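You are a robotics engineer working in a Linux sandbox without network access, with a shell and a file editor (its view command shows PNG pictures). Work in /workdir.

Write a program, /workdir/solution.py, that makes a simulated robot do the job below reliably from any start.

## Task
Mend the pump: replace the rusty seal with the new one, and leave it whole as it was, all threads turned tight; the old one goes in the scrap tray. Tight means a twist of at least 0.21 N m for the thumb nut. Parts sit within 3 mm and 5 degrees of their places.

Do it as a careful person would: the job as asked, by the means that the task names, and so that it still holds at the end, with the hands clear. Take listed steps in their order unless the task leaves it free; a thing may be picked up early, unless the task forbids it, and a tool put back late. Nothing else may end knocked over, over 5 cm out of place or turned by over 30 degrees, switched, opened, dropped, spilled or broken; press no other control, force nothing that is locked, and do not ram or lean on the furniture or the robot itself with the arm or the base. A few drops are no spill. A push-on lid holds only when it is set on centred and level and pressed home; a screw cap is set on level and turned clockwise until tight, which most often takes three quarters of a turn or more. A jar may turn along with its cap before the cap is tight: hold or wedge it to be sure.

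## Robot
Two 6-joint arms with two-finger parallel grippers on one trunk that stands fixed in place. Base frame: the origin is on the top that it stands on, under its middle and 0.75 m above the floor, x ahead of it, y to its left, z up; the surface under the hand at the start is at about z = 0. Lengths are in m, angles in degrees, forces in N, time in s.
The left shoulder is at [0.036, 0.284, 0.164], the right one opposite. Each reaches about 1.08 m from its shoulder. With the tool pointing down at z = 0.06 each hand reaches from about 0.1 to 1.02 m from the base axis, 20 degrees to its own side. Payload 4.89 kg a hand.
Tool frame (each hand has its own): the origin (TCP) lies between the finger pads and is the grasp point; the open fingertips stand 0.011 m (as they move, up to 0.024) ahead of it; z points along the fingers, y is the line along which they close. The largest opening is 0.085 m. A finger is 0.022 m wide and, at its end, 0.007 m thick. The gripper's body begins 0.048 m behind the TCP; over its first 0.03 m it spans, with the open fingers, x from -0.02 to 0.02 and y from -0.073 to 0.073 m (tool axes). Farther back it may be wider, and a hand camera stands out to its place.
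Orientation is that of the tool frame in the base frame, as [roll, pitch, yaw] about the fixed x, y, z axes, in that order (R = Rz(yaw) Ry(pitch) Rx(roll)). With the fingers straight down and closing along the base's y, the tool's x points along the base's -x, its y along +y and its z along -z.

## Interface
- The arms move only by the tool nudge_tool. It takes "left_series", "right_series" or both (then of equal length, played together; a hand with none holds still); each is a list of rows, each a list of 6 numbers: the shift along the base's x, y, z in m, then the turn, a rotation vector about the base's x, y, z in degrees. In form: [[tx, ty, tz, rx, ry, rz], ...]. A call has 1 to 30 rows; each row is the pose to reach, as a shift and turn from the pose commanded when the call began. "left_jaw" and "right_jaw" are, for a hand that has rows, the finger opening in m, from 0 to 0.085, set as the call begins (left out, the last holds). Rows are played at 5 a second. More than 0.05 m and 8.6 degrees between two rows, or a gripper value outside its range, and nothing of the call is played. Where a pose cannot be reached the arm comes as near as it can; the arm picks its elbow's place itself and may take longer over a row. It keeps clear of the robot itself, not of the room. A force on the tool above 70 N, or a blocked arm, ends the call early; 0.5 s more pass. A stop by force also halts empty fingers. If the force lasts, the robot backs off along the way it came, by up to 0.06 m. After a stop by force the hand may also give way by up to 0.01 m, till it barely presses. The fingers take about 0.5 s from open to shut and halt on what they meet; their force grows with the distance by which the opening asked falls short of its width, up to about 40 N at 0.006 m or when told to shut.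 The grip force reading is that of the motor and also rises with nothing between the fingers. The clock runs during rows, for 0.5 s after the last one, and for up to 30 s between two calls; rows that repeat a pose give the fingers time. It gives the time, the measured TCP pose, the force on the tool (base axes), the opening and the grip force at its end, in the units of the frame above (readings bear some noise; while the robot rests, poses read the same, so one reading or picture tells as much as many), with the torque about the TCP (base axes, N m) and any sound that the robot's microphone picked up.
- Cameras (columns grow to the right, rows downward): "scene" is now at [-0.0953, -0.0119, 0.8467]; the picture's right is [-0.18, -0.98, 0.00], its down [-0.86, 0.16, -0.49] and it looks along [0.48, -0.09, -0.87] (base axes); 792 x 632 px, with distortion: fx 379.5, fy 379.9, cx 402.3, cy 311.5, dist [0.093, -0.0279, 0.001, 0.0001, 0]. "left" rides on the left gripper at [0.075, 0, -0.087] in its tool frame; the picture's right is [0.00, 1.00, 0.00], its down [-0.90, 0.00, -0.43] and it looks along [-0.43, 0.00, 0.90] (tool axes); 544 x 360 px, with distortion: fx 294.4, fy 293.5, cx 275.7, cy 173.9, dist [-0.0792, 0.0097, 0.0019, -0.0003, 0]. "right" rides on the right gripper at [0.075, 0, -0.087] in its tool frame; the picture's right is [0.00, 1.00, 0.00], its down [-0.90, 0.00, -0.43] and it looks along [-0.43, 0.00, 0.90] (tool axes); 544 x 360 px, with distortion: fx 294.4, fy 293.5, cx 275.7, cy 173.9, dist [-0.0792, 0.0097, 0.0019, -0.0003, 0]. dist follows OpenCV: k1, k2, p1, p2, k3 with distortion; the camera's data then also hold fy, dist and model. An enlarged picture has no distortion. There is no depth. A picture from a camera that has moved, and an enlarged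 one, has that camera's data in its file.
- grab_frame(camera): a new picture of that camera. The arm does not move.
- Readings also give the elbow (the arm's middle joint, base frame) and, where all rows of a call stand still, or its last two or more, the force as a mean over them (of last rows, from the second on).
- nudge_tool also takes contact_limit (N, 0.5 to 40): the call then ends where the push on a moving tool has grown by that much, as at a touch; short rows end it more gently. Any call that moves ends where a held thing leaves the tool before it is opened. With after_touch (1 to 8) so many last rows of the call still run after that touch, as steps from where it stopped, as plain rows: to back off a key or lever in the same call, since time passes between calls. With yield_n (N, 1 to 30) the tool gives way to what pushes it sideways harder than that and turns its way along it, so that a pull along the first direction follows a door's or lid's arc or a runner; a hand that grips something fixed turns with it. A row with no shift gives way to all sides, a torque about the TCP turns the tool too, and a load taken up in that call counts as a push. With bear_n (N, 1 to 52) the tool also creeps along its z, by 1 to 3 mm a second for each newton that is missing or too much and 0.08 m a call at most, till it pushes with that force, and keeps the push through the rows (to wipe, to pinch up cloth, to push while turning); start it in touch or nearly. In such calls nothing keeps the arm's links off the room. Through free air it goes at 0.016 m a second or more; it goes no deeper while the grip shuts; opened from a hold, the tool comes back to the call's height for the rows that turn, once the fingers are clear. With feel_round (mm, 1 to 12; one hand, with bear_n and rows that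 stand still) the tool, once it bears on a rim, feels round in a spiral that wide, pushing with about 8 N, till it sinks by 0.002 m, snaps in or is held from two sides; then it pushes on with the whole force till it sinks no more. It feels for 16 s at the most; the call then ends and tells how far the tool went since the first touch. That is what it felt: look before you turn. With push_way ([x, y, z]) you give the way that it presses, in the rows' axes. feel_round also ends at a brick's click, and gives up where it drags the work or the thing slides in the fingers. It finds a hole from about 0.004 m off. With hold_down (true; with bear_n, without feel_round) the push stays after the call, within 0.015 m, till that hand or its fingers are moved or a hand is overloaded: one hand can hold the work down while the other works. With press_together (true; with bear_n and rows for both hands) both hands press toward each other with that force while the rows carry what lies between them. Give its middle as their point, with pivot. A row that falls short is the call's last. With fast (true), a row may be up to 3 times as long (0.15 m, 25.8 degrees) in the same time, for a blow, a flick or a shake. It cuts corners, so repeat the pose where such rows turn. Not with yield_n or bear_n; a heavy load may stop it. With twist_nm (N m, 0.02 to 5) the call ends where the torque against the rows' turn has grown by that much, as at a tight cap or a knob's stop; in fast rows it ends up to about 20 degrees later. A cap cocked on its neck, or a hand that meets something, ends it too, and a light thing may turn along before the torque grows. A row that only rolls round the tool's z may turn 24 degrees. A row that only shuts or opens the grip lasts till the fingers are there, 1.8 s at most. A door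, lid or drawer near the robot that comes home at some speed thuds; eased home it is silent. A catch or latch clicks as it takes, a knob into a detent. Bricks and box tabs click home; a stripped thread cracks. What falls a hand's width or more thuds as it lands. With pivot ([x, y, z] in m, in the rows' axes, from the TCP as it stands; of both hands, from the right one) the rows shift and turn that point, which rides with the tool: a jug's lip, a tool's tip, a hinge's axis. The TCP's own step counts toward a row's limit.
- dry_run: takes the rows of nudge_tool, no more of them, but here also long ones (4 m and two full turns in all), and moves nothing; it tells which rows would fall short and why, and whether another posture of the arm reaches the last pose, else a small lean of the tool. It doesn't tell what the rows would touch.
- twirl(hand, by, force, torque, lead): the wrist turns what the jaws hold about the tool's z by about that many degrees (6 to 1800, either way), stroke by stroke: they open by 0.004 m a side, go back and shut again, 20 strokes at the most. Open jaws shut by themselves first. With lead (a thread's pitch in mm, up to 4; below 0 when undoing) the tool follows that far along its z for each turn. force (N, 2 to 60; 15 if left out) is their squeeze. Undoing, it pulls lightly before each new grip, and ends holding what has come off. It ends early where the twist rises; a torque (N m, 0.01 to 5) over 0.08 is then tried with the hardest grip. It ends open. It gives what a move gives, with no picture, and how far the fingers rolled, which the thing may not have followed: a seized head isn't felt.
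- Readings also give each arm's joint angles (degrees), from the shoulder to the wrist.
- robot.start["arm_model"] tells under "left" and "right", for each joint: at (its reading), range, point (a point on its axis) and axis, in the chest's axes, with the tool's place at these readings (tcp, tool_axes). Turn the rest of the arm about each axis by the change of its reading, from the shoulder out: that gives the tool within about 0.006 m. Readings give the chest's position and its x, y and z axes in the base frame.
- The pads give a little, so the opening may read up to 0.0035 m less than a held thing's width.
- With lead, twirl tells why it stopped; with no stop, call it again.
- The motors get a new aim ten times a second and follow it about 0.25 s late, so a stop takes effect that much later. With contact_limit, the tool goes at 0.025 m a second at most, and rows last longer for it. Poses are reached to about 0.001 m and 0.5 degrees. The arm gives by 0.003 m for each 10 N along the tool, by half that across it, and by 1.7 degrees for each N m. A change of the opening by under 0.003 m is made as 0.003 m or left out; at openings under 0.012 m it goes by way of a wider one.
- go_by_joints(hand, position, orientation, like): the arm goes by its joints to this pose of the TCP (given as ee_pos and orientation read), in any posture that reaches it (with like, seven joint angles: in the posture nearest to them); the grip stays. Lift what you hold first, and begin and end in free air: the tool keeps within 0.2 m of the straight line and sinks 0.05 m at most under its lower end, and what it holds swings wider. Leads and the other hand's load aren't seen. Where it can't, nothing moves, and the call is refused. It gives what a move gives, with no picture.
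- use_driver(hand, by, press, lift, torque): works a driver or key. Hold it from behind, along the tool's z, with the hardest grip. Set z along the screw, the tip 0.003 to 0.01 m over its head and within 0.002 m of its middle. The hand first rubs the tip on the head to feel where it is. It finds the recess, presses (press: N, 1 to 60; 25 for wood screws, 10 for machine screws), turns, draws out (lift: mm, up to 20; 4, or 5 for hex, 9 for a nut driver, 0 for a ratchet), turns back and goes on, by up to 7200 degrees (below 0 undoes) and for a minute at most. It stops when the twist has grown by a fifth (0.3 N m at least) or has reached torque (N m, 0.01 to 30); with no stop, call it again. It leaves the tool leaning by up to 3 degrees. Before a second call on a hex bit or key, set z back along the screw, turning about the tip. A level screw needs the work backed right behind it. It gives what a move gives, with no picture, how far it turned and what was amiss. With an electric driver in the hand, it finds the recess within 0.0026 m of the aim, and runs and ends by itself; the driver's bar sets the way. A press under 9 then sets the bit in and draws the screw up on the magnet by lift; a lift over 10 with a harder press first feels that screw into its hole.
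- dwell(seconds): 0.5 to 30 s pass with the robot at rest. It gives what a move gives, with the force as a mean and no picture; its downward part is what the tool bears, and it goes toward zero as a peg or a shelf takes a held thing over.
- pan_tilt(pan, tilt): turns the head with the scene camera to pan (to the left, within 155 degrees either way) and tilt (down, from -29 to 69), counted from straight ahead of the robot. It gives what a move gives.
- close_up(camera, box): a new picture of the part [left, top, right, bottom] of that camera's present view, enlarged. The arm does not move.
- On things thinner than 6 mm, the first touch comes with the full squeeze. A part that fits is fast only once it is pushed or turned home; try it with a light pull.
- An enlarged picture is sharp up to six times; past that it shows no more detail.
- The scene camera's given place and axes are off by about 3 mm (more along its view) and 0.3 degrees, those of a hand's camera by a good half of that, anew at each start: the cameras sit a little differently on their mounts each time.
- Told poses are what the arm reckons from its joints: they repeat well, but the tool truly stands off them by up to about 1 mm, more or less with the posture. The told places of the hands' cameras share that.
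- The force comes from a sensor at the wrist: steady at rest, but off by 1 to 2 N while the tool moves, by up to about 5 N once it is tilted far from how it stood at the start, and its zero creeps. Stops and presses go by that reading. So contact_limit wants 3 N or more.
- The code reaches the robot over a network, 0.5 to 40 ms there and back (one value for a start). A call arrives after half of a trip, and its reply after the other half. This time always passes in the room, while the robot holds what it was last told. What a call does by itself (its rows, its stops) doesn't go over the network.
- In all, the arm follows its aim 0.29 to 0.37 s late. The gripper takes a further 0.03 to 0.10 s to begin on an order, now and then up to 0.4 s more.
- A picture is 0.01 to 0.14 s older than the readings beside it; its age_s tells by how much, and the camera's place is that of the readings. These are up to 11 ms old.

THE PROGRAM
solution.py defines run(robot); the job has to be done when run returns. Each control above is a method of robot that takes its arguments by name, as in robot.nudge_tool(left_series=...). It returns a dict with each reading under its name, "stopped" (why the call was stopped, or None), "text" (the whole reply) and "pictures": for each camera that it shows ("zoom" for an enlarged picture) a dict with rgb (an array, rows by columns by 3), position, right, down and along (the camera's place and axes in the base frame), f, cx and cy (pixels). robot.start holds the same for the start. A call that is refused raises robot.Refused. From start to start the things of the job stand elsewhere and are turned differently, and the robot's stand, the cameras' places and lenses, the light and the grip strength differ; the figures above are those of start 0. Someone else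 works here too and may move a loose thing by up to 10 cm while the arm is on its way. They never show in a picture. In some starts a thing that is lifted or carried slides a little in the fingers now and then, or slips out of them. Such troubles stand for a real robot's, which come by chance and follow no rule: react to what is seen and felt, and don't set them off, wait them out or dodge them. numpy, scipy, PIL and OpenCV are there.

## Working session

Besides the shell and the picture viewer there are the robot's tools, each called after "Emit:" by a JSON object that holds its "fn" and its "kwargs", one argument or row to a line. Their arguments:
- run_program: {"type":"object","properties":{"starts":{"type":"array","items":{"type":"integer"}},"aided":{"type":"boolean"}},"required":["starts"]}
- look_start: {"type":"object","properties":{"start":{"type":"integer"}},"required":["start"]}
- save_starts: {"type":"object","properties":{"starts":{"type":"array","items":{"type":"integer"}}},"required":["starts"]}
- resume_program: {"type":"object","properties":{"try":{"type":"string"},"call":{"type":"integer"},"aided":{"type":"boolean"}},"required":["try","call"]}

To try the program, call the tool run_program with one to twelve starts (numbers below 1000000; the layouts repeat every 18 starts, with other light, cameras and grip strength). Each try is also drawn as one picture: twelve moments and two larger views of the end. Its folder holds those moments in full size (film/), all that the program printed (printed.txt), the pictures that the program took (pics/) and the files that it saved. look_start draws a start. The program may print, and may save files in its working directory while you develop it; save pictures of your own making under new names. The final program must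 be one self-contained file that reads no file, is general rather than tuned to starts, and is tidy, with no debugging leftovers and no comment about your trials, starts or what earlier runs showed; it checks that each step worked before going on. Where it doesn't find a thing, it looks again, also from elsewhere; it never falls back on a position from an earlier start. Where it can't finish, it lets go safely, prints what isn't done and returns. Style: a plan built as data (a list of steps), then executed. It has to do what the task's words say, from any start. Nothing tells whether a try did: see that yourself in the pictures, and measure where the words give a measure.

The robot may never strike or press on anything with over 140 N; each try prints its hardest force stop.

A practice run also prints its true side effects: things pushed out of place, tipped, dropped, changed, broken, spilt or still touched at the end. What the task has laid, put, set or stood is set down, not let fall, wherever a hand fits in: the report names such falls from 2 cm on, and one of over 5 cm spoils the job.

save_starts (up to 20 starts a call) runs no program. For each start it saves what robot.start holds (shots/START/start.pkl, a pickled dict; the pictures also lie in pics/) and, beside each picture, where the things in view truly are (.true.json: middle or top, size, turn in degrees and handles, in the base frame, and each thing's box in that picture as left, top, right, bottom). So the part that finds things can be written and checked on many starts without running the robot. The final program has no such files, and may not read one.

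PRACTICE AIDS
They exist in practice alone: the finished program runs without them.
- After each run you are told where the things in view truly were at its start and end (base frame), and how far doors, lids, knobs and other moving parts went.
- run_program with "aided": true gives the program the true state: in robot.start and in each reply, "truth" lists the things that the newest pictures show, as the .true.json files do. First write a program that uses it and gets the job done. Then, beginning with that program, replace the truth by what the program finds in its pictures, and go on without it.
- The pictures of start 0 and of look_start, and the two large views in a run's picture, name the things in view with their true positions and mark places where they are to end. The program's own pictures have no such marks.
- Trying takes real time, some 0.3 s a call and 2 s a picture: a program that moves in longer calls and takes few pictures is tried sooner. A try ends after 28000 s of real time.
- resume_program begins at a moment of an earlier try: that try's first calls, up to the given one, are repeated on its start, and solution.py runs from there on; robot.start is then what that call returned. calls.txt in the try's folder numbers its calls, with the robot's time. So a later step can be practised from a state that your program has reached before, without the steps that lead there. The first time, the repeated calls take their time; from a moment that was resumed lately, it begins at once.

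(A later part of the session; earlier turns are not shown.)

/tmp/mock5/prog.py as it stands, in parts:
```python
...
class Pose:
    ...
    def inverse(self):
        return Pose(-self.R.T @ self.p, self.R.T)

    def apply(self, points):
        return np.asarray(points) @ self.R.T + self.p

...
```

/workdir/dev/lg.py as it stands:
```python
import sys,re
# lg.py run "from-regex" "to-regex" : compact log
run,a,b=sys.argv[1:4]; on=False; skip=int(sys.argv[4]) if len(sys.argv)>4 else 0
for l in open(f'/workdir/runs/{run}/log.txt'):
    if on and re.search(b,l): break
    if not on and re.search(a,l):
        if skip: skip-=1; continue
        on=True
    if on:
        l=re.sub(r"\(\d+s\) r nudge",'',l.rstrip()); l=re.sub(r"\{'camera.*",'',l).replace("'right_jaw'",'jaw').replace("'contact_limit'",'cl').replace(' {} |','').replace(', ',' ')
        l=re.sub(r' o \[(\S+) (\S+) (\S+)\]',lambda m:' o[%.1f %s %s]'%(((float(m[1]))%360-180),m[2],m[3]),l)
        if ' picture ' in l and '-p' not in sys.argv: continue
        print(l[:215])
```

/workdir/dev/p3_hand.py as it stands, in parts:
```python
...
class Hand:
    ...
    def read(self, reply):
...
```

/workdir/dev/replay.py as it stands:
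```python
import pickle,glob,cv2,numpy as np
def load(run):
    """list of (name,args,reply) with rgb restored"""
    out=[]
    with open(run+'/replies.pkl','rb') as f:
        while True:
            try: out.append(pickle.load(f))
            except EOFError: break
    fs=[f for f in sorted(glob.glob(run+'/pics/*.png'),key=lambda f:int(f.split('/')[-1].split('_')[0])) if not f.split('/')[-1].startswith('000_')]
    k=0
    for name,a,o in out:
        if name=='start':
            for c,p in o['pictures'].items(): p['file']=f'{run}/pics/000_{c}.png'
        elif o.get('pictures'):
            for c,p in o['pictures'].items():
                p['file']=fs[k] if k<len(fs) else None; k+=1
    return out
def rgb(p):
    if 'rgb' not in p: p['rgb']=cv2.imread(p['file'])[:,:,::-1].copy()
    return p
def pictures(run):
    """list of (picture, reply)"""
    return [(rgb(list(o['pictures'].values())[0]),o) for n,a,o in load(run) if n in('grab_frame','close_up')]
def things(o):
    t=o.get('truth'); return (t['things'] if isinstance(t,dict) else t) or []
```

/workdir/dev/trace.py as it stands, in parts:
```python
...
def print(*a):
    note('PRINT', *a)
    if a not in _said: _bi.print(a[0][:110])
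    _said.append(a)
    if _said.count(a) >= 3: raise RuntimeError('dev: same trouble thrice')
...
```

View /workdir/v/a.png

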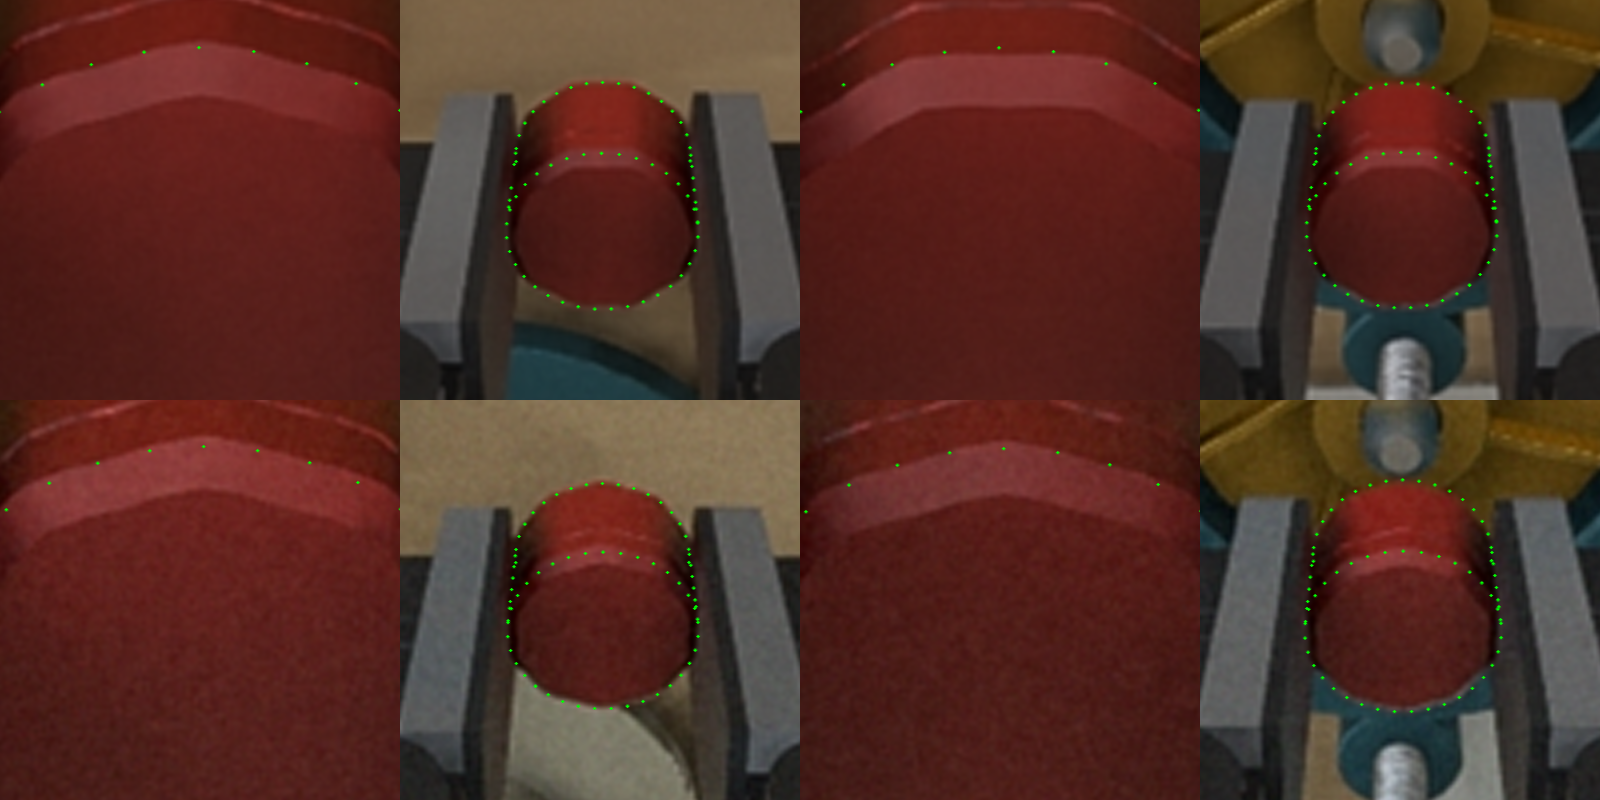

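```bash
cd /workdir; cat > dev/t7.py <<'E'
exec(open('dev/vis.py').read())
for run in sorted(sum((glob.glob(f'runs/{a}_*') for a in sys.argv[1:]),[])):
    gap=1; prev=None; tool=None
    for n,a,o in load(run):
        if 'right_ee_pos' in o:
            tool=Pose(np.array(o['right_ee_pos']),Rotation.from_euler('xyz',o['right_orientation'],degrees=True).as_matrix()); t=o['time']; force=o['right_finger_force']
            if force<10 or o['right_finger_gap']<0.005: prev=None
        if n in('grab_frame','close_up') and force>10:
            xs=sorted((x for x in things(o) if 'centre' in x),key=lambda x:np.linalg.norm(tool.inverse().apply(x['centre'])-[0,0,0.02]))
            xs=[x for x in xs if prev is None or x['name']==prev[0]]
            if not xs: continue
            x=xs[0]; l=tool.inverse().apply(x['centre'])*1000
            if prev and (np.linalg.norm(l-prev[1])>1.8 or abs(x.get('tilt',0)-prev[2])>1) and (x['name']!='pump cover' or abs(l[2]-prev[1][2])>1.5 or np.linalg.norm(l-prev[1])>2): print(run[5:],round(t),x['name'],(l-prev[1]).round(1),'tilt',prev[2],x.get('tilt'),'lean',round(180-tool.tilt))
            prev=(x['name'],l,x.get('tilt',0))
E
python3 dev/t7.py 009 010 012; python3 dev/lg.py 012_start21 "STEP unscrew nut 2" "STEP unscrew nut 3" | tail -n +28 | cut -c1-190
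```

```text
012_start0 568 rusty seal [-0.9 -0.8  0.1] tilt 0 15 lean 15
012_start11 564 rusty seal [0.  0.1 0.1] tilt 0 15 lean 15
012_start2 784 pump cover [-0.4 -0.5  2. ] tilt 0 0 lean 0
  #129 t=227 n=1 p [0.1638 0.2033 0.1957] o[-0.2 0.2 56.2] F [-0.3 -0.3 -0.3] T [-0.04 -0.03 0.0] gap 0.026 40.9 q6 -167.8
  #130 t=228 n=1 {jaw: 0.0363} | p [0.1638 0.2033 0.1957] o[-0.2 0.2 56.2] F [-0.6 0.1 0.3] T [-0.02 -0.09 -0.01] gap 0.0361 0.0 q6 -167.8
  #131 t=232 n=16 p [0.1638 0.2034 0.1954] o[-0.3 0.0 80.3] F [-0.5 0.1 0.1] T [-0.02 -0.05 0.0] gap 0.0361 0.2 q6 168.1
  #132 t=236 n=16 {jaw: 0.0} | p [0.1639 0.2032 0.1965] o[-0.2 0.1 56.3] F [-0.4 0.0 0.4] T [0.01 -0.11 -0.02] gap 0.028 40.8 q6 -167.9
  #133 t=237 n=2 p [0.1639 0.2032 0.1962] o[-0.2 0.2 56.2] F [-0.4 -0.1 0.2] T [0.01 -0.08 -0.01] gap 0.028 40.9 q6 -167.9
  #134 t=238 n=3 p [0.1639 0.2035 0.1988] o[-0.1 0.2 56.2] F [-0.4 -0.1 -0.3] T [0.0 -0.05 -0.02] gap 0.028 40.8 q6 -167.9
  #135 t=240 n=10 {cl: 15} | p [0.1639 0.2034 0.2308] o[-0.1 0.1 56.2] F [-0.5 0.1 0.1] T [-0.02 -0.07 -0.01] gap 0.0 32.1 q6 -167.9 STOP stopped in row 7 (right hand): the held thing left t
PRINT unscrew nut 2: the nut 2 slipped out of the fingers
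STEP unscrew nut 2
  #138 t=241 n=3 p [0.1638 0.2034 0.3] o[-0.2 0.2 56.2] F [-0.4 0.1 -0.1] T [-0.03 -0.05 -0.02] gap 0.0 31.9 q6 -167.9
  #139 t=243 n=6 p [0.1638 0.2034 0.2999] o[0.1 -0.2 19.9] F [-0.4 -0.2 0.1] T [0.04 -0.07 -0.03] gap 0.0 31.3 q6 -131.6
  #140 t=245 n=1 {jaw: 0.085} | p [0.1638 0.2034 0.2998] o[0.1 -0.2 19.9] F [-0.6 -0.1 -0.1] T [0.02 -0.09 -0.02] gap 0.0851 0.0 q6 -131.5
  #144 t=248 n=13 p [0.1637 0.2034 0.2996] o[0.2 0.0 -69.7] F [-0.4 0.3 -0.2] T [-0.04 -0.06 0.0] gap 0.0851 0.1 q6 -41.9
  #148 t=251 n=13 p [0.1637 0.2034 0.2996] o[0.0 0.0 -160.1] F [-0.5 0.1 0.3] T [-0.01 -0.08 -0.03] gap 0.0851 0.0 q6 48.5
  #152 t=255 n=13 p [0.1636 0.2033 0.3003] o[0.1 0.1 109.8] F [-0.2 0.3 0.2] T [-0.06 -0.02 -0.01] gap 0.0851 0.0 q6 138.5
   sightings nut 2 [[548.5 -224.5 10.0] [164.1 203.0 186.0] [200.1 89.0 168.0]]
   chose [510.9 -224.5 113.4] yaw 180 lean 20 dry 37
  #157 t=260 n=18 p [0.5109 -0.2252 0.3003] o[-0.2 20.1 179.8] F [1.6 0.5 -0.6] T [-0.09 0.19 -0.03] gap 0.0851 0.1 q6 8.7
  #158 t=262 n=6 {jaw: 0.085} | p [0.5108 -0.2245 0.1133] o[-0.2 20.1 179.8] F [1.9 -0.4 -0.6] T [0.05 0.21 0.02] gap 0.0851 0.0 q6 8.8
   chose [567.3 -257.1 113.4] yaw -60 lean 20 dry 40
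   chose [567.3 -191.9 113.4] yaw 60 lean 20 dry 41
   chose [126.5 203.0 289.4] yaw 180 lean 20 dry 42
  #165 t=264 n=6 p [0.5106 -0.2247 0.2895] o[-0.2 20.1 179.8] F [2.0 -0.1 -1.1] T [0.0 0.21 -0.02] gap 0.0851 0.0 q6 8.8
  #166 t=268 n=16 p [0.1261 0.2032 0.2896] o[0.2 20.0 -179.8] F [1.8 -0.3 -0.8] T [0.03 0.19 0.01] gap 0.0851 0.1 q6 78.3
   chose [183.0 170.4 289.4] yaw -60 lean 20 dry 45
  #171 t=273 n=19 p [0.1831 0.171 0.2892] o[0.3 19.8 -59.8] F [-1.0 0.5 0.3] T [-0.08 -0.12 -0.02] gap 0.0851 0.0 q6 -60.3
   chose [164.1 203.0 296.0] yaw 35 lean 0 dry 48
  #176 t=274 n=2 p [0.1836 0.1706 0.296] o[0.3 19.8 -59.9] F [-0.9 0.0 0.1] T [0.01 -0.11 -0.05] gap 0.0851 0.0 q6 -60.3
  #177 t=277 n=14 p [0.1645 0.2028 0.296] o[0.0 0.1 35.2] F [-0.2 0.0 0.8] T [-0.01 -0.05 0.01] gap 0.0851 0.1 q6 -147.0
   confirm nut 2 True [163.7 203.5 168.7] tilt 1.2 yaw 0.0 share 0.82 n 303 col 0.87 TRUE [0.164 0.204 0.177] tilt 0 yaw 98.0
  #180 t=284 n=20 p [0.1642 0.2033 0.2959] o[-0.1 0.0 -122.3] F [-0.5 0.0 0.1] T [-0.01 -0.08 0.0] gap 0.0851 0.1 q6 10.5
  #181 t=289 n=21 p [0.1643 0.2032 0.296] o[-0.2 0.0 80.2] F [-0.2 0.0 0.1] T [0.0 -0.02 -0.01] gap 0.0851 0.0 q6 168.2
  #182 t=290 n=1 {jaw: 0.0413} | p [0.1643 0.2032 0.296] o[-0.2 0.0 80.2] F [-0.4 -0.1 -0.1] T [0.0 -0.04 -0.01] gap 0.042 0.0 q6 168.1
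   confirm nut 2 True [163.9 203.4 168.7] tilt 1.2 yaw 0.1 share 0.84 n 101 col 0.85 TRUE [0.164 0.204 0.177] tilt 0 yaw 98.0
  #184 t=291 n=3 p [0.1641 0.2035 0.2358] o[-0.2 0.0 80.2] F [-0.6 0.4 0.1] T [-0.07 -0.1 0.02] gap 0.042 0.1 q6 168.1
   confirm nut 2 True [163.9 203.4 168.7] tilt 1.2 yaw 0.3 share 0.79 n 101 col 0.90 TRUE [0.164 0.204 0.177] tilt 0 yaw 98.0
  #186 t=294 n=11 {cl: 6} | p [0.1642 0.2037 0.1959] o[-0.2 0.0 80.7] F [-0.5 0.1 0.2] T [-0.03 -0.08 0.0] gap 0.042 0.1 q6 167.6
   confirm nut 2 True [164.0 203.4 168.7] tilt 1.2 yaw 0.4 share 0.84 n 100 col 0.92 TRUE [0.164 0.204 0.177] tilt 0 yaw 98.0
  #188 t=298 n=16 {jaw: 0.0} | p [0.1642 0.2037 0.1968] o[-0.2 -0.2 55.7] F [-1.1 0.3 -0.1] T [0.01 -0.1 -0.3] gap 0.028 40.9 q6 -167.3
  #189 t=299 n=2 p [0.1642 0.2037 0.1968] o[-0.2 -0.2 55.8] F [-1.3 0.6 0.0] T [0.01 -0.11 -0.22] gap 0.028 40.7 q6 -167.4
  #190 t=300 n=3 p [0.1638 0.2032 0.1992] o[-0.2 -0.1 56.2] F [-0.1 -0.1 -0.7] T [0.02 -0.02 -0.02] gap 0.028 40.9 q6 -167.8
  #191 t=303 n=10 {cl: 15} | p [0.1639 0.2035 0.2495] o[-0.2 -0.1 56.2] F [0.0 0.1 -0.7] T [-0.02 0.01 -0.01] gap 0.028 40.5 q6 -167.8
   chose [322.0 -146.0 27.0] yaw 180 lean 0 dry 52
  #194 t=304 n=2 p [0.1638 0.2032 0.2744] o[-0.2 -0.1 56.2] F [0.1 0.3 -0.8] T [-0.06 0.02 -0.01] gap 0.028 40.8 q6 -167.8
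  #195 t=310 n=23 p [0.2739 -0.0398 0.2743] o[-0.1 -0.2 -103.9] F [0.0 0.4 -0.8] T [-0.06 0.01 -0.01] gap 0.0277 40.3 q6 -33.4
  #196 t=313 n=11 p [0.3219 -0.1458 0.2742] o[0.0 0.1 -179.7] F [-0.5 0.2 -0.4] T [-0.03 -0.04 0.0] gap 0.0277 40.7 q6 25.3
  #197 t=314 n=6 p [0.3217 -0.1458 0.0769] o[0.0 0.0 179.9] F [-0.3 0.1 -0.3] T [-0.02 -0.05 0.01] gap 0.0277 41.1 q6 25.7
   grip nut 2 [-1.2 -0.1 29.4] tilt 178.7 steady 0.74 slid 0.88 n 100 slid at [-1.2 -0.1 29.4] world [323.0 -145.8 47.3] TRUE [0.323 -0.146 0.056] tilt 0 yaw -143.0
  #199 t=317 n=8 {cl: 5} | p [0.3219 -0.1458 0.0399] o[0.0 0.0 179.9] F [-0.5 0.0 -0.4] T [-0.01 -0.07 0.01] gap 0.0277 40.6 q6 25.8
  #200 t=319 n=11 {cl: 4} | p [0.322 -0.1455 0.0283] o[0.0 0.0 179.9] F [0.0 0.2 0.8] T [-0.02 -0.01 0.02] gap 0.0277 40.7 q6 25.8 STOP stopped in row 8 (right hand): the force on the tool c
  #201 t=320 n=1 {jaw: 0.0413} | p [0.3219 -0.1455 0.0283] o[0.0 0.0 179.9] F [0.0 -0.2 0.3] T [0.04 0.0 0.02] gap 0.0417 0.0 q6 25.8
  #202 t=322 n=5 p [0.3222 -0.1463 0.0882] o[0.0 0.0 179.9] F [0.0 0.1 0.1] T [-0.03 0.0 -0.01] gap 0.0417 0.0 q6 25.6
   confirm nut 2 True [322.4 -145.6 0.0] tilt 0.0 yaw 123.6 share 0.86 n 105 col 0.97 TRUE [0.323 -0.145 0.008] tilt 0 yaw -143.0
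  #206 t=324 n=5 p [0.3222 -0.1466 0.2247] o[0.0 0.0 179.9] F [-0.1 0.1 0.0] T [-0.03 -0.02 -0.03] gap 0.0417 0.1 q6 25.6
  #207 t=327 n=12 p [0.1945 0.15 0.2252] o[-0.2 -0.1 -115.1] F [0.0 -0.2 0.3] T [0.04 -0.01 -0.01] gap 0.0417 0.1 q6 -1.5
  #208 t=328 n=1 {jaw: 0.085} | p [0.1945 0.1498 0.2252] o[-0.2 -0.1 -115.1] F [0.0 -0.1 0.2] T [0.02 -0.01 0.0] gap 0.0848 0.1 q6 -1.5
  #212 t=332 n=18 p [0.1946 0.15 0.2249] o[-0.1 0.0 115.3] F [-0.2 0.1 -0.1] T [-0.04 -0.03 -0.01] gap 0.0848 0.1 q6 128.3
   pump True [194.7 149.5] yaw 0.07 share 0.74 n 1782 views 2
```

```bash
cd /workdir; python3 dev/lg.py 012_start2 "STEP fit the cover" "STEP screw nut 2" | cut -c1-200
```

```text
STEP fit the cover
   chose [490.6 -57.7 52.1] yaw 180 lean 0 dry 122
  #534 t=712 n=10 p [0.4908 -0.058 0.2254] o[0.0 0.0 -179.9] F [-0.1 -0.1 -0.2] T [0.0 -0.05 0.01] gap 0.0851 0.1 q6 26.1
  #535 t=713 n=3 {jaw: 0.0458} | p [0.4903 -0.0578 0.1518] o[0.0 0.0 -179.9] F [-0.4 -0.3 0.1] T [0.03 -0.08 0.03] gap 0.0465 0.0 q6 26.2
   confirm cover True [490.4 -57.8 0.0] tilt 0.0 yaw 0.3 share 0.76 n 741 col 0.79 TRUE [0.5 -0.058 0.022] tilt 0 yaw -90.0
  #537 t=714 n=3 p [0.4907 -0.0575 0.092] o[0.0 0.0 -179.9] F [-0.4 -0.4 -0.2] T [0.04 -0.07 0.03] gap 0.0465 0.1 q6 26.2
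   confirm cover True [490.5 -57.8 0.0] tilt 0.0 yaw 0.2 share 0.75 n 704 col 0.80 TRUE [0.5 -0.058 0.022] tilt 0 yaw -90.0
  #539 t=717 n=10 {cl: 6} | p [0.4908 -0.0576 0.0522] o[0.0 0.0 -179.9] F [-0.4 -0.5 0.3] T [0.07 -0.08 0.01] gap 0.0465 0.0 q6 26.2
   confirm cover True [490.4 -57.9 0.0] tilt 0.0 yaw 0.2 share 0.76 n 656 col 0.78 TRUE [0.5 -0.058 0.022] tilt 0 yaw -90.0
  #541 t=718 n=1 {jaw: 0.0} | p [0.4906 -0.0578 0.0523] o[0.0 -0.1 -179.9] F [-0.7 -1.3 -0.1] T [0.14 -0.05 0.03] gap 0.032 42.6 q6 26.1
   confirm cover True [490.2 -57.7 0.0] tilt 0.0 yaw 0.3 share 0.75 n 631 col 0.80 TRUE [0.499 -0.058 0.022] tilt 0 yaw -90.0
   grasped cover [0.3 0.0 52.3] tilt 179.9
  #543 t=721 n=10 {cl: 15} | p [0.4905 -0.0579 0.1007] o[0.0 0.1 -179.9] F [-0.1 -0.3 -0.3] T [0.03 -0.03 0.01] gap 0.0 16.5 q6 26.2 STOP stopped in row 10 (right hand): the held thing left the tool; 
PRINT fit the cover: the cover slipped out of the fingers
STEP fit the cover
  #546 t=723 n=6 p [0.4902 -0.0582 0.3002] o[0.0 0.0 -179.9] F [-0.4 -0.5 -0.5] T [0.05 -0.08 0.01] gap 0.0 30.5 q6 26.2
  #547 t=725 n=10 p [0.4903 -0.0581 0.3] o[0.0 0.1 109.8] F [-0.4 -0.5 -0.6] T [0.07 -0.08 0.01] gap 0.0 30.8 q6 96.4
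  #548 t=726 n=1 {jaw: 0.085} | p [0.4903 -0.0581 0.3] o[0.0 0.1 109.8] F [-0.3 -0.7 -0.6] T [0.06 -0.05 0.02] gap 0.0848 0.2 q6 96.4
  #552 t=730 n=13 p [0.4904 -0.0581 0.2997] o[-0.1 0.0 -159.9] F [-0.1 -0.6 -0.5] T [0.06 -0.05 0.0] gap 0.0848 0.0 q6 6.1
  #556 t=733 n=13 p [0.4905 -0.0582 0.2998] o[-0.2 0.1 -69.8] F [-0.2 -0.4 -0.5] T [0.05 -0.06 0.02] gap 0.0848 0.1 q6 -84.0
  #560 t=736 n=12 p [0.4905 -0.0578 0.3] o[0.1 0.0 14.4] F [0.2 -0.3 -0.4] T [0.03 0.0 0.01] gap 0.0848 0.1 q6 -168.1
   sightings cover [[482.5 -53.5 10.0] [155.5 -83.5 10.0] [572.5 -284.5 10.0]]
   chose [444.9 -53.5 113.4] yaw 180 lean 20 dry 132
  #565 t=742 n=22 p [0.4518 -0.0534 0.3001] o[8.7 14.6 -149.1] F [0.1 -0.5 -1.0] T [0.02 -0.07 0.05] gap 0.0848 0.1 q6 2.0
  #566 t=744 n=5 p [0.4447 -0.0532 0.2997] o[-0.1 19.9 179.9] F [0.7 -0.2 -1.3] T [-0.04 0.0 0.02] gap 0.0848 0.0 q6 32.6
  #567 t=746 n=6 {jaw: 0.085} | p [0.4452 -0.0532 0.1141] o[-0.1 20.0 180.0] F [0.5 -0.3 -0.6] T [-0.02 -0.01 0.06] gap 0.0848 0.1 q6 32.5
   chose [501.3 -86.1 113.4] yaw -60 lean 20 dry 135
  #572 t=750 n=19 p [0.5013 -0.0857 0.1137] o[0.1 19.9 -59.8] F [-1.0 0.3 -0.1] T [-0.04 -0.12 -0.02] gap 0.0848 0.1 q6 -106.7
   chose [501.3 -20.9 113.4] yaw 60 lean 20 dry 138
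  #577 t=756 n=22 p [0.501 -0.0423 0.1139] o[11.5 -4.0 139.6] F [-0.6 -0.9 0.2] T [0.14 -0.14 -0.01] gap 0.0848 0.0 q6 67.6
  #578 t=758 n=12 p [0.5012 -0.0207 0.114] o[0.0 20.0 59.7] F [-0.4 -0.9 0.2] T [0.15 -0.11 -0.01] gap 0.0848 0.0 q6 154.5
   confirm cover True [487.5 -53.3 0.0] tilt 0.0 yaw -0.4 share 0.75 n 1992 col 0.77 TRUE [0.497 -0.053 0.022] tilt 0 yaw -90.0
   chose [487.5 -53.3 52.1] yaw 180 lean 0 dry 141
  #582 t=764 n=2 p [0.5009 -0.0207 0.1525] o[0.0 20.0 59.8] F [-0.6 -0.9 0.1] T [0.15 -0.12 0.0] gap 0.0848 0.0 q6 154.4
  #583 t=768 n=17 p [0.4879 -0.0529 0.152] o[0.1 0.2 179.8] F [0.0 -0.5 -0.6] T [0.04 -0.02 0.01] gap 0.0848 0.1 q6 27.1
  #584 t=769 n=1 {jaw: 0.0458} | p [0.4879 -0.0529 0.1519] o[0.1 0.2 179.8] F [-0.1 -0.3 -0.5] T [0.01 -0.04 0.01] gap 0.0459 0.1 q6 27.1
   confirm cover True [487.3 -53.1 0.0] tilt 0.0 yaw -0.4 share 0.76 n 740 col 0.78 TRUE [0.497 -0.053 0.022] tilt 0 yaw -90.0
  #586 t=770 n=3 p [0.4871 -0.0531 0.0914] o[0.1 0.2 179.8] F [-0.3 -0.3 0.0] T [0.04 -0.07 0.02] gap 0.0459 0.1 q6 27.2
   confirm cover True [487.2 -53.2 0.0] tilt 0.0 yaw -0.4 share 0.75 n 703 col 0.80 TRUE [0.497 -0.053 0.022] tilt 0 yaw -90.0
  #588 t=773 n=10 {cl: 6} | p [0.4871 -0.0528 0.0523] o[0.1 0.1 -179.7] F [-0.2 -0.3 0.2] T [0.03 -0.05 0.02] gap 0.0459 0.0 q6 26.7
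   confirm cover True [487.5 -53.4 0.0] tilt 0.0 yaw -0.4 share 0.76 n 654 col 0.81 TRUE [0.497 -0.053 0.022] tilt 0 yaw -90.0
  #590 t=775 n=1 {jaw: 0.0} | p [0.487 -0.053 0.0524] o[0.1 0.0 -179.7] F [-0.8 -0.6 0.8] T [-0.25 -0.02 -0.02] gap 0.032 42.7 q6 26.6
   confirm cover True [487.3 -53.2 0.0] tilt 0.0 yaw -0.5 share 0.74 n 632 col 0.79 TRUE [0.496 -0.053 0.022] tilt 0 yaw -90.0
   grasped cover [-0.4 0.0 52.4] tilt 179.9
  #592 t=777 n=10 {cl: 15} | p [0.4871 -0.0533 0.1021] o[0.1 0.1 -179.7] F [-0.1 -0.5 -3.4] T [0.06 -0.05 0.01] gap 0.032 42.5 q6 26.7
   chose [194.5 100.0 206.4] yaw -179 lean 0 dry 143
  #595 t=780 n=8 p [0.4876 -0.0538 0.3428] o[0.2 0.0 -179.7] F [0.0 -0.7 -3.8] T [0.09 -0.03 0.0] gap 0.032 42.5 q6 26.6
  #596 t=782 n=10 p [0.1935 0.1003 0.3427] o[0.1 -0.1 -179.4] F [0.1 -0.8 -3.3] T [0.09 -0.02 -0.01] gap 0.032 42.9 q6 60.6
  #597 t=784 n=4 p [0.1946 0.0995 0.2434] o[0.1 0.0 -179.4] F [-0.3 -0.8 -3.0] T [0.1 -0.07 0.02] gap 0.032 42.2 q6 60.4
   grip cover [-0.2 0.0 54.4] tilt 179.5 steady 0.48 slid 0.75 n 632 slid at [-0.2 0.0 54.4] world [194.4 99.6 188.9] TRUE [0.204 0.099 0.211] tilt 0 yaw -92.0
   pump True [194.6 99.9] yaw -0.14 share 0.73 n 253 views 1
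  #599 t=785 n=2 p [0.1942 0.1002 0.2391] o[0.1 0.5 -177.3] F [0.0 -0.5 -3.4] T [0.05 -0.03 0.02] gap 0.032 42.5 q6 58.6
  #600 t=789 n=20 {cl: 8} | p [0.1946 0.1004 0.2084] o[0.0 0.5 -177.3] F [0.0 -0.6 -2.3] T [0.06 -0.04 0.02] gap 0.032 42.3 q6 58.6 STOP stopped in row 19 (right hand): the force on the tool changed b
  #601 t=790 n=1 {jaw: 0.0458} | p [0.1946 0.1004 0.2084] o[0.0 0.5 -177.3] F [-0.5 -0.5 0.2] T [0.05 -0.1 0.02] gap 0.0465 0.1 q6 58.6
  #602 t=792 n=5 p [0.1935 0.0998 0.2685] o[0.0 0.5 -177.3] F [-0.3 -0.5 -0.8] T [0.06 -0.08 0.02] gap 0.0465 0.1 q6 58.6
  #605 t=794 n=9 p [0.1947 0.1001 0.2684] o[-0.2 0.1 -114.8] F [-0.1 -0.4 -0.4] T [0.05 -0.04 0.01] gap 0.0465 0.1 q6 -4.2
  #606 t=795 n=3 {jaw: 0.085} | p [0.1945 0.0998 0.2248] o[-0.2 0.1 -114.8] F [-0.4 -0.7 0.2] T [0.09 -0.08 0.03] gap 0.0851 0.0 q6 -4.2
  #610 t=800 n=18 p [0.1947 0.1001 0.2247] o[0.2 -0.1 114.8] F [-0.7 -0.5 -0.2] T [0.05 -0.12 0.01] gap 0.0851 0.1 q6 126.2
   pump True [194.9 100.4] yaw -0.12 share 0.73 n 1839 views 2
   confirm cover True [194.9 100.5 154.1] tilt 0.1 yaw -0.1 share 0.76 n 1296 col 0.82 TRUE [0.204 0.101 0.176] tilt 0 yaw -90.0
STEP screw nut 1 tight
   chose [370.0 -98.3 27.0] yaw 180 lean 0 dry 149
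  #614 t=804 n=14 p [0.3699 -0.0983 0.225] o[-0.2 -0.1 179.9] F [-0.5 0.0 0.0] T [-0.01 -0.09 0.0] gap 0.0851 0.0 q6 28.6
  #615 t=805 n=4 {jaw: 0.0413} | p [0.3696 -0.099 0.1269] o[-0.2 -0.1 179.9] F [-0.4 -0.4 0.0] T [0.04 -0.07 0.01] gap 0.0413 0.0 q6 28.5
   confirm nut 1 True [370.1 -98.3 0.0] tilt 0.0 yaw 136.6 share 0.84 n 106 col 0.94 TRUE [0.37 -0.098 0.008] tilt 0 yaw -113.0
  #617 t=806 n=3 p [0.37 -0.0984 0.0664] o[-0.2 -0.1 179.9] F [-0.2 -0.2 0.0] T [0.02 -0.06 0.02] gap 0.0413 0.0 q6 28.6
   confirm nut 1 True [370.2 -98.4 0.0] tilt 0.0 yaw 136.6 share 0.86 n 104 col 0.96 TRUE [0.37 -0.098 0.008] tilt 0 yaw -113.0
  #619 t=809 n=10 {cl: 6} | p [0.3702 -0.0983 0.0271] o[0.3 0.0 179.9] F [-0.3 -0.3 -0.4] T [0.03 -0.06 0.03] gap 0.0413 0.1 q6 28.8
   confirm nut 1 True [370.1 -98.5 0.0] tilt 0.0 yaw 136.6 share 0.82 n 100 col 0.96 TRUE [0.37 -0.098 0.008] tilt 0 yaw -113.0
  #621 t=810 n=1 {jaw: 0.0} | p [0.3701 -0.0983 0.0271] o[0.3 0.0 179.9] F [-0.6 -0.5 -0.1] T [0.06 -0.09 0.02] gap 0.0261 42.3 q6 28.8
   confirm nut 1 True [370.3 -98.3 0.0] tilt 0.0 yaw 136.6 share 0.81 n 82 col 0.86 TRUE [0.37 -0.098 0.008] tilt 0 yaw -113.0
   grasped nut 1 [-0.2 0.2 27.1] tilt 179.7
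  #623 t=813 n=10 {cl: 15} | p [0.3704 -0.0985 0.0772] o[0.3 -0.1 179.9] F [-0.3 -0.5 -1.3] T [0.05 -0.06 -0.01] gap 0.0261 43.3 q6 28.8
   chose [257.1 100.4 195.6] yaw 28 lean 0 dry 151
  #626 t=815 n=6 p [0.3702 -0.0985 0.2681] o[0.4 -0.1 179.9] F [-0.5 -0.4 -1.1] T [0.05 -0.11 0.01] gap 0.0261 42.9 q6 28.8
  #627 t=819 n=20 p [0.2832 0.0547 0.2678] o[0.3 0.3 -18.8] F [-0.2 -0.7 -0.7] T [0.1 -0.05 0.01] gap 0.0261 43.1 q6 -111.4
  #628 t=821 n=7 p [0.2571 0.1001 0.2673] o[0.3 0.2 28.3] F [0.1 -0.6 -0.7] T [0.08 -0.01 0.01] gap 0.0261 43.0 q6 -153.2
  #629 t=822 n=3 p [0.2574 0.1006 0.2177] o[0.3 0.2 28.2] F [-0.6 -0.4 -0.4] T [0.04 -0.11 0.03] gap 0.0261 42.8 q6 -153.1
   grip nut 1 [-0.2 0.2 27.1] tilt 179.7 steady 0.92 slid 0.92 n 83 slid at [-0.2 0.2 27.2] world [257.6 100.7 190.6] TRUE [0.258 0.101 0.199] tilt 0 yaw 96.0
   pump True [195.1 100.4] yaw -0.12 share 0.60 n 514 views 1
  #631 t=824 n=2 p [0.2575 0.1003 0.212] o[0.3 0.2 28.2] F [-0.4 -0.3 -0.1] T [0.04 -0.08 0.02] gap 0.0261 43.2 q6 -153.1
  #632 t=826 n=13 {cl: 8} | p [0.2569 0.1002 0.204] o[0.3 0.3 28.2] F [-0.6 -0.9 -0.9] T [0.03 -0.04 0.02] gap 0.0261 42.7 q6 -153.1 STOP stopped in row 8 (right hand): the force on the tool changed b
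  #633 t=827 n=3 p [0.2575 0.1006 0.2179] o[0.3 0.2 28.2] F [-0.7 0.0 -1.1] T [0.0 -0.12 0.0] gap 0.0261 42.9 q6 -153.1
  #635 t=828 n=3 p [0.2575 0.1005 0.2684] o[0.4 0.0 28.2] F [-0.2 -0.2 -1.5] T [0.02 -0.04 0.01] gap 0.0261 42.5 q6 -153.1
  #636 t=829 n=3 p [0.2575 0.1008 0.2173] o[0.5 0.0 28.2] F [0.1 -0.6 -0.6] T [0.07 -0.01 0.01] gap 0.0261 42.6 q6 -153.1
   grip nut 1 [-0.2 0.1 27.1] tilt 179.6 steady 0.92 slid 0.92 n 80 slid at [-0.2 0.1 27.2] world [257.6 101.3 190.2] TRUE [0.258 0.101 0.198] tilt 0 yaw 96.0
   pump True [195.0 100.8] yaw -0.17 share 0.59 n 512 views 1
  #638 t=830 n=2 p [0.2574 0.1001 0.2116] o[0.4 0.0 28.2] F [-0.4 -0.4 -0.5] T [0.04 -0.08 0.02] gap 0.0261 42.8 q6 -153.1
  #639 t=832 n=13 {cl: 8} | p [0.2574 0.1004 0.2047] o[0.5 0.0 28.2] F [-0.8 -0.5 0.0] T [0.01 -0.1 0.02] gap 0.0261 42.9 q6 -153.1 STOP stopped in row 7 (right hand): the force on the tool changed by
  #640 t=834 n=3 p [0.2574 0.1006 0.218] o[0.5 0.0 28.2] F [-0.6 -0.4 -1.5] T [0.04 -0.1 0.0] gap 0.0261 42.7 q6 -153.1
  #642 t=835 n=3 p [0.2569 0.1006 0.2679] o[0.4 0.0 28.2] F [-0.4 -0.9 -1.0] T [0.1 -0.07 0.0] gap 0.0261 42.7 q6 -153.1
  #643 t=836 n=3 p [0.2573 0.1009 0.2173] o[0.5 0.0 28.2] F [-0.3 -0.3 -0.5] T [0.02 -0.07 0.03] gap 0.0261 42.8 q6 -153.1
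   grip nut 1 [-0.2 0.1 27.1] tilt 179.6 steady 0.92 slid 0.93 n 80 slid at [-0.3 0.1 27.3] world [257.4 101.4 190.2] TRUE [0.258 0.101 0.198] tilt 0 yaw 96.0
   pump True [195.0 100.8] yaw -0.21 share 0.61 n 513 views 1
  #645 t=837 n=2 p [0.2583 0.1009 0.2115] o[0.4 0.0 28.2] F [-0.8 -0.1 -0.4] T [-0.01 -0.14 0.0] gap 0.0261 42.7 q6 -153.2
  #646 t=839 n=12 {cl: 8} | p [0.2577 0.1007 0.2054] o[0.4 0.2 28.1] F [-1.1 -0.5 -0.3] T [0.04 -0.09 0.02] gap 0.0261 42.8 q6 -153.0 STOP stopped in row 7 (right hand): the force on the tool changed 
  #647 t=840 n=3 p [0.2587 0.1008 0.2175] o[0.4 0.1 28.1] F [-0.4 -0.2 -1.3] T [0.01 -0.08 -0.01] gap 0.0261 42.4 q6 -153.1
  #649 t=841 n=3 p [0.2584 0.1005 0.2676] o[0.4 0.2 28.1] F [-0.9 -0.3 -1.1] T [0.03 -0.16 0.0] gap 0.0261 42.9 q6 -153.1
  #650 t=842 n=2 p [0.2574 0.1006 0.2673] o[0.4 0.1 28.1] F [-0.2 -0.1 -0.9] T [-0.01 -0.07 0.01] gap 0.0261 42.6 q6 -153.0
  #651 t=844 n=3 p [0.2573 0.1002 0.2172] o[0.4 0.1 28.1] F [-0.6 0.0 -0.2] T [-0.02 -0.12 0.02] gap 0.0261 43.0 q6 -153.0
   grip nut 1 [-0.2 0.1 27.1] tilt 179.6 steady 0.93 slid 0.94 n 81 slid at [-0.3 0.1 27.3] world [257.4 100.5 190.2] TRUE [0.258 0.101 0.198] tilt 0 yaw 96.0
   pump True [195.0 100.4] yaw -0.21 share 0.59 n 514 views 1
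  #653 t=845 n=2 p [0.2572 0.1014 0.2118] o[0.4 0.1 28.1] F [-0.2 -0.4 -0.1] T [0.05 -0.05 0.02] gap 0.0261 43.3 q6 -152.9
  #654 t=847 n=13 {cl: 8} | p [0.257 0.1006 0.205] o[0.4 0.2 28.1] F [-0.5 -0.8 0.2] T [0.04 -0.08 0.02] gap 0.0261 42.8 q6 -152.9 STOP stopped in row 7 (right hand): the force on the tool changed by 
  #655 t=848 n=3 p [0.2573 0.1011 0.2179] o[-0.1 0.3 27.6] F [-0.4 -0.4 -1.2] T [0.05 -0.09 0.0] gap 0.0261 42.9 q6 -152.2
  #657 t=849 n=3 p [0.2571 0.1014 0.268] o[-0.1 0.3 27.6] F [-0.1 -0.6 -1.2] T [0.07 -0.04 0.0] gap 0.0261 42.5 q6 -152.2
  #658 t=850 n=2 p [0.2574 0.1002 0.268] o[0.4 0.2 28.1] F [-0.7 -0.6 -1.2] T [0.07 -0.13 0.01] gap 0.0261 43.1 q6 -153.0
  #659 t=851 n=3 p [0.2576 0.1004 0.217] o[0.4 0.1 28.1] F [-0.3 0.0 -0.3] T [0.0 -0.07 0.02] gap 0.0261 43.0 q6 -153.0
   grip nut 1 [-0.2 0.1 27.1] tilt 179.6 steady 0.92 slid 0.92 n 80 slid at [-0.3 0.1 27.3] world [257.4 100.6 189.8] TRUE [0.258 0.101 0.198] tilt 0 yaw 96.0
   pump True [194.9 100.4] yaw -0.24 share 0.59 n 515 views 1
  #661 t=852 n=2 p [0.2563 0.1 0.2117] o[0.4 0.2 28.1] F [-0.4 -0.1 -0.4] T [0.0 -0.09 0.02] gap 0.0261 43.3 q6 -152.9
  #662 t=855 n=13 {cl: 8} | p [0.2567 0.0995 0.1955] o[0.3 0.1 28.1] F [-0.4 -0.3 0.2] T [-0.01 -0.17 0.01] gap 0.0261 42.9 q6 -152.9 STOP stopped in row 12 (right hand): the force on the tool changed
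  #663 t=856 n=1 {jaw: 0.0413} | p [0.2565 0.1005 0.1954] o[0.3 0.1 28.1] F [-0.6 -0.1 -0.3] T [0.01 -0.12 0.01] gap 0.0409 0.1 q6 -152.8
  #664 t=858 n=5 p [0.2564 0.1006 0.2554] o[0.3 0.1 28.1] F [-0.4 -0.6 -0.7] T [0.06 -0.08 0.0] gap 0.0413 0.1 q6 -152.8
  #666 t=859 n=2 p [0.2566 0.1004 0.2953] o[0.3 0.1 28.1] F [-0.7 -0.5 -0.7] T [0.06 -0.11 0.01] gap 0.0413 0.1 q6 -152.8
  #667 t=860 n=3 p [0.2568 0.1 0.2952] o[-0.1 0.3 43.5] F [-0.4 -0.3 -0.5] T [0.02 -0.09 0.0] gap 0.0413 0.1 q6 -168.1
   confirm nut 1 True [257.1 99.8 168.5] tilt 0.0 yaw -0.2 share 0.71 n 100 col 0.83 TRUE [0.257 0.1 0.177] tilt 0 yaw 96.0
  #669 t=861 n=3 p [0.2569 0.1002 0.2357] o[-0.1 0.3 43.4] F [-0.6 -0.4 -0.3] T [0.06 -0.12 0.02] gap 0.0413 0.0 q6 -168.1
   confirm nut 1 True [256.9 99.8 168.5] tilt 0.0 yaw -0.2 share 0.74 n 100 col 0.87 TRUE [0.257 0.1 0.177] tilt 0 yaw 96.0
  #671 t=864 n=11 {cl: 6} | p [0.2571 0.0999 0.1953] o[-0.1 0.3 43.4] F [0.0 -0.1 -0.2] T [-0.01 -0.03 0.02] gap 0.0413 0.1 q6 -168.1
   confirm nut 1 True [256.8 99.7 168.5] tilt 0.0 yaw -0.2 share 0.80 n 100 col 0.87 TRUE [0.257 0.1 0.177] tilt 0 yaw 96.0
  #673 t=868 n=16 {'twist_nm': 0.3 jaw: 0.0} | p [0.2569 0.0999 0.194] o[0.0 0.1 66.9] F [-0.2 0.0 0.2] T [0.02 -0.06 0.05] gap 0.0277 43.0 q6 168.4
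  #674 t=869 n=1 {jaw: 0.0363} | p [0.2569 0.0999 0.194] o[0.0 0.1 67.0] F [-0.3 -0.5 0.1] T [0.07 -0.06 0.02] gap 0.037 0.0 q6 168.3
  #675 t=873 n=16 p [0.2568 0.0999 0.1937] o[0.0 0.1 43.4] F [-0.7 -0.3 -0.5] T [0.01 -0.12 0.02] gap 0.037 0.0 q6 -168.1
  #676 t=877 n=16 {'twist_nm': 0.3 jaw: 0.0} | p [0.2571 0.0998 0.193] o[0.0 0.2 67.1] F [-0.5 -0.5 0.1] T [0.07 -0.07 0.04] gap 0.0271 42.4 q6 168.2
  #677 t=878 n=1 {jaw: 0.0363} | p [0.2571 0.0998 0.193] o[0.0 0.2 67.1] F [-0.3 -0.4 0.0] T [0.05 -0.06 0.01] gap 0.036 0.0 q6 168.2
  #678 t=882 n=16 p [0.257 0.0998 0.1932] o[0.0 0.2 43.4] F [-0.4 -0.4 -0.4] T [0.04 -0.08 0.01] gap 0.036 0.1 q6 -168.1
  #679 t=886 n=16 {'twist_nm': 0.3 jaw: 0.0} | p [0.257 0.0995 0.192] o[0.0 0.2 67.1] F [-0.9 -0.4 0.0] T [0.05 -0.14 0.04] gap 0.0277 43.0 q6 168.2
  #680 t=887 n=1 {jaw: 0.0363} | p [0.257 0.0995 0.192] o[0.0 0.2 67.1] F [-1.0 -0.5 -0.5] T [0.04 -0.16 0.02] gap 0.0363 0.1 q6 168.2
  #681 t=891 n=16 p [0.2569 0.0995 0.1918] o[0.0 0.3 43.3] F [-0.7 -0.5 -0.4] T [0.06 -0.1 0.01] gap 0.0363 0.1 q6 -168.0
  #682 t=895 n=16 {'twist_nm': 0.3 jaw: 0.0} | p [0.257 0.0998 0.1907] o[0.0 0.2 67.0] F [-0.6 -0.4 0.0] T [0.07 -0.11 0.05] gap 0.0271 42.1 q6 168.3
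  #683 t=896 n=1 {jaw: 0.0363} | p [0.257 0.0998 0.1906] o[0.0 0.2 67.0] F [-0.5 -0.5 0.0] T [0.07 -0.08 0.0] gap 0.0363 0.1 q6 168.3
  #684 t=899 n=16 p [0.2569 0.0998 0.1905] o[0.0 0.2 43.4] F [-0.4 -0.4 -0.5] T [0.05 -0.09 0.01] gap 0.0363 0.0 q6 -168.1
  #685 t=903 n=16 {'twist_nm': 0.3 jaw: 0.0} | p [0.2569 0.0996 0.1893] o[-0.1 0.1 67.3] F [-1.0 0.2 0.0] T [-0.04 -0.13 0.05] gap 0.0271 43.2 q6 168.1
  #686 t=904 n=1 {jaw: 0.0363} | p [0.2569 0.0996 0.1893] o[-0.1 0.1 67.2] F [-0.8 -0.2 -0.1] T [0.01 -0.13 0.02] gap 0.036 0.0 q6 168.1
  #687 t=908 n=16 p [0.2568 0.0996 0.1896] o[0.0 0.2 43.4] F [-0.1 -0.2 -0.5] T [0.01 -0.03 0.01] gap 0.036 0.1 q6 -168.1
  #688 t=912 n=16 {'twist_nm': 0.3 jaw: 0.0} | p [0.2572 0.1 0.1884] o[0.0 0.2 67.1] F [-1.2 -0.1 -0.2] T [0.0 -0.17 0.01] gap 0.0277 42.7 q6 168.2
  #689 t=913 n=1 {jaw: 0.0363} | p [0.2572 0.1 0.1884] o[0.0 0.2 67.1] F [-0.7 0.0 -0.1] T [0.0 -0.13 0.0] gap 0.0363 0.0 q6 168.2
  #690 t=917 n=16 p [0.2571 0.1 0.188] o[0.0 0.1 43.3] F [-0.7 -0.5 -0.2] T [0.06 -0.12 0.01] gap 0.0363 0.0 q6 -168.0
  #691 t=922 n=29 {'twist_nm': 0.3 jaw: 0.0} | p [0.2569 0.1 0.1878] o[-0.1 0.0 -117.4] F [-0.3 -0.3 0.1] T [0.11 0.18 -0.25] gap 0.0257 42.7 q6 -7.3 STOP stopped in row 19 (right hand): the torque gr
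  #692 t=922 n=1 {jaw: 0.0363} | p [0.2569 0.1 0.1877] o[-0.1 0.0 -116.9] F [-0.4 -0.2 -0.3] T [0.02 -0.08 0.01] gap 0.036 0.1 q6 -7.9
  #693 t=925 n=8 p [0.257 0.1 0.1875] o[0.1 0.1 43.9] F [-0.1 -0.3 -0.3] T [0.02 -0.05 0.01] gap 0.036 0.1 q6 -168.7
  #694 t=926 n=29 {'twist_nm': 0.3 jaw: 0.0} | p [0.257 0.1 0.1876] o[0.1 0.1 41.7] F [-1.1 -0.2 -0.3] T [-0.01 -0.21 -0.24] gap 0.0281 43.1 q6 -166.5 STOP stopped in row 3 (right hand): the torque gr
  #695 t=927 n=1 {jaw: 0.0363} | p [0.257 0.1 0.1876] o[0.1 0.1 42.2] F [-0.5 -0.4 -0.3] T [0.05 -0.08 0.01] gap 0.037 0.1 q6 -167.0
  #696 t=928 n=2 p [0.257 0.1 0.1876] o[0.1 0.1 43.7] F [-0.4 -0.3 -0.4] T [0.03 -0.06 0.02] gap 0.037 0.1 q6 -168.5
  #697 t=929 n=29 {'twist_nm': 0.3 jaw: 0.0} | p [0.257 0.1 0.1876] o[0.1 0.1 39.5] F [-0.2 -0.2 -0.5] T [0.3 0.21 -0.09] gap 0.0277 42.9 q6 -164.3 STOP stopped in row 4 (right hand): the torque grew 
  #698 t=930 n=1 {jaw: 0.0363} | p [0.257 0.1 0.1876] o[0.1 0.1 39.5] F [-0.3 -0.2 -0.4] T [0.01 -0.07 0.01] gap 0.037 0.1 q6 -164.3
  #699 t=931 n=2 p [0.257 0.1 0.1875] o[0.1 0.1 43.5] F [-0.5 -0.2 0.1] T [0.0 -0.07 0.01] gap 0.037 0.1 q6 -168.3
  #700 t=933 n=29 {'twist_nm': 0.3 jaw: 0.0} | p [0.2571 0.1 0.1876] o[0.0 0.1 19.0] F [-0.7 0.3 -0.2] T [0.19 -0.2 -0.26] gap 0.0261 42.5 q6 -143.8 STOP stopped in row 4 (right hand): the torque grew
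  #701 t=934 n=1 {jaw: 0.0363} | p [0.2571 0.0999 0.1876] o[0.0 0.1 19.8] F [-0.1 -0.2 -0.2] T [0.02 -0.03 0.02] gap 0.036 0.2 q6 -144.6
  #702 t=936 n=5 p [0.2574 0.0995 0.2378] o[0.0 0.1 19.8] F [-0.2 -0.5 -0.5] T [0.06 -0.05 0.01] gap 0.036 0.1 q6 -144.6
  #705 t=939 n=13 p [0.1945 0.1004 0.2374] o[-0.1 -0.1 -64.6] F [-0.2 0.0 0.0] T [-0.01 -0.05 0.0] gap 0.036 0.0 q6 -54.3
  #706 t=940 n=2 {jaw: 0.085} | p [0.1946 0.1008 0.2255] o[-0.1 -0.1 -65.1] F [-0.5 -0.4 0.0] T [0.06 -0.11 0.02] gap 0.0851 0.0 q6 -53.8
  #710 t=945 n=20 p [0.1954 0.1007 0.2248] o[0.2 0.0 136.5] F [-0.4 -0.1 -0.3] T [0.01 -0.08 0.02] gap 0.0851 0.0 q6 104.5
  #711 t=947 n=9 p [0.1954 0.1006 0.2246] o[0.2 0.0 73.4] F [-0.7 0.0 -0.3] T [-0.02 -0.13 0.02] gap 0.0851 0.0 q6 167.5
   pump True [195.0 100.6] yaw -0.20 share 0.69 n 1954 views 2
   confirm nut 1 True [257.1 100.1 161.1] tilt 0.7 yaw -0.2 share 0.84 n 197 col 0.79 TRUE [0.257 0.1 0.169] tilt 0 yaw 86.0
```

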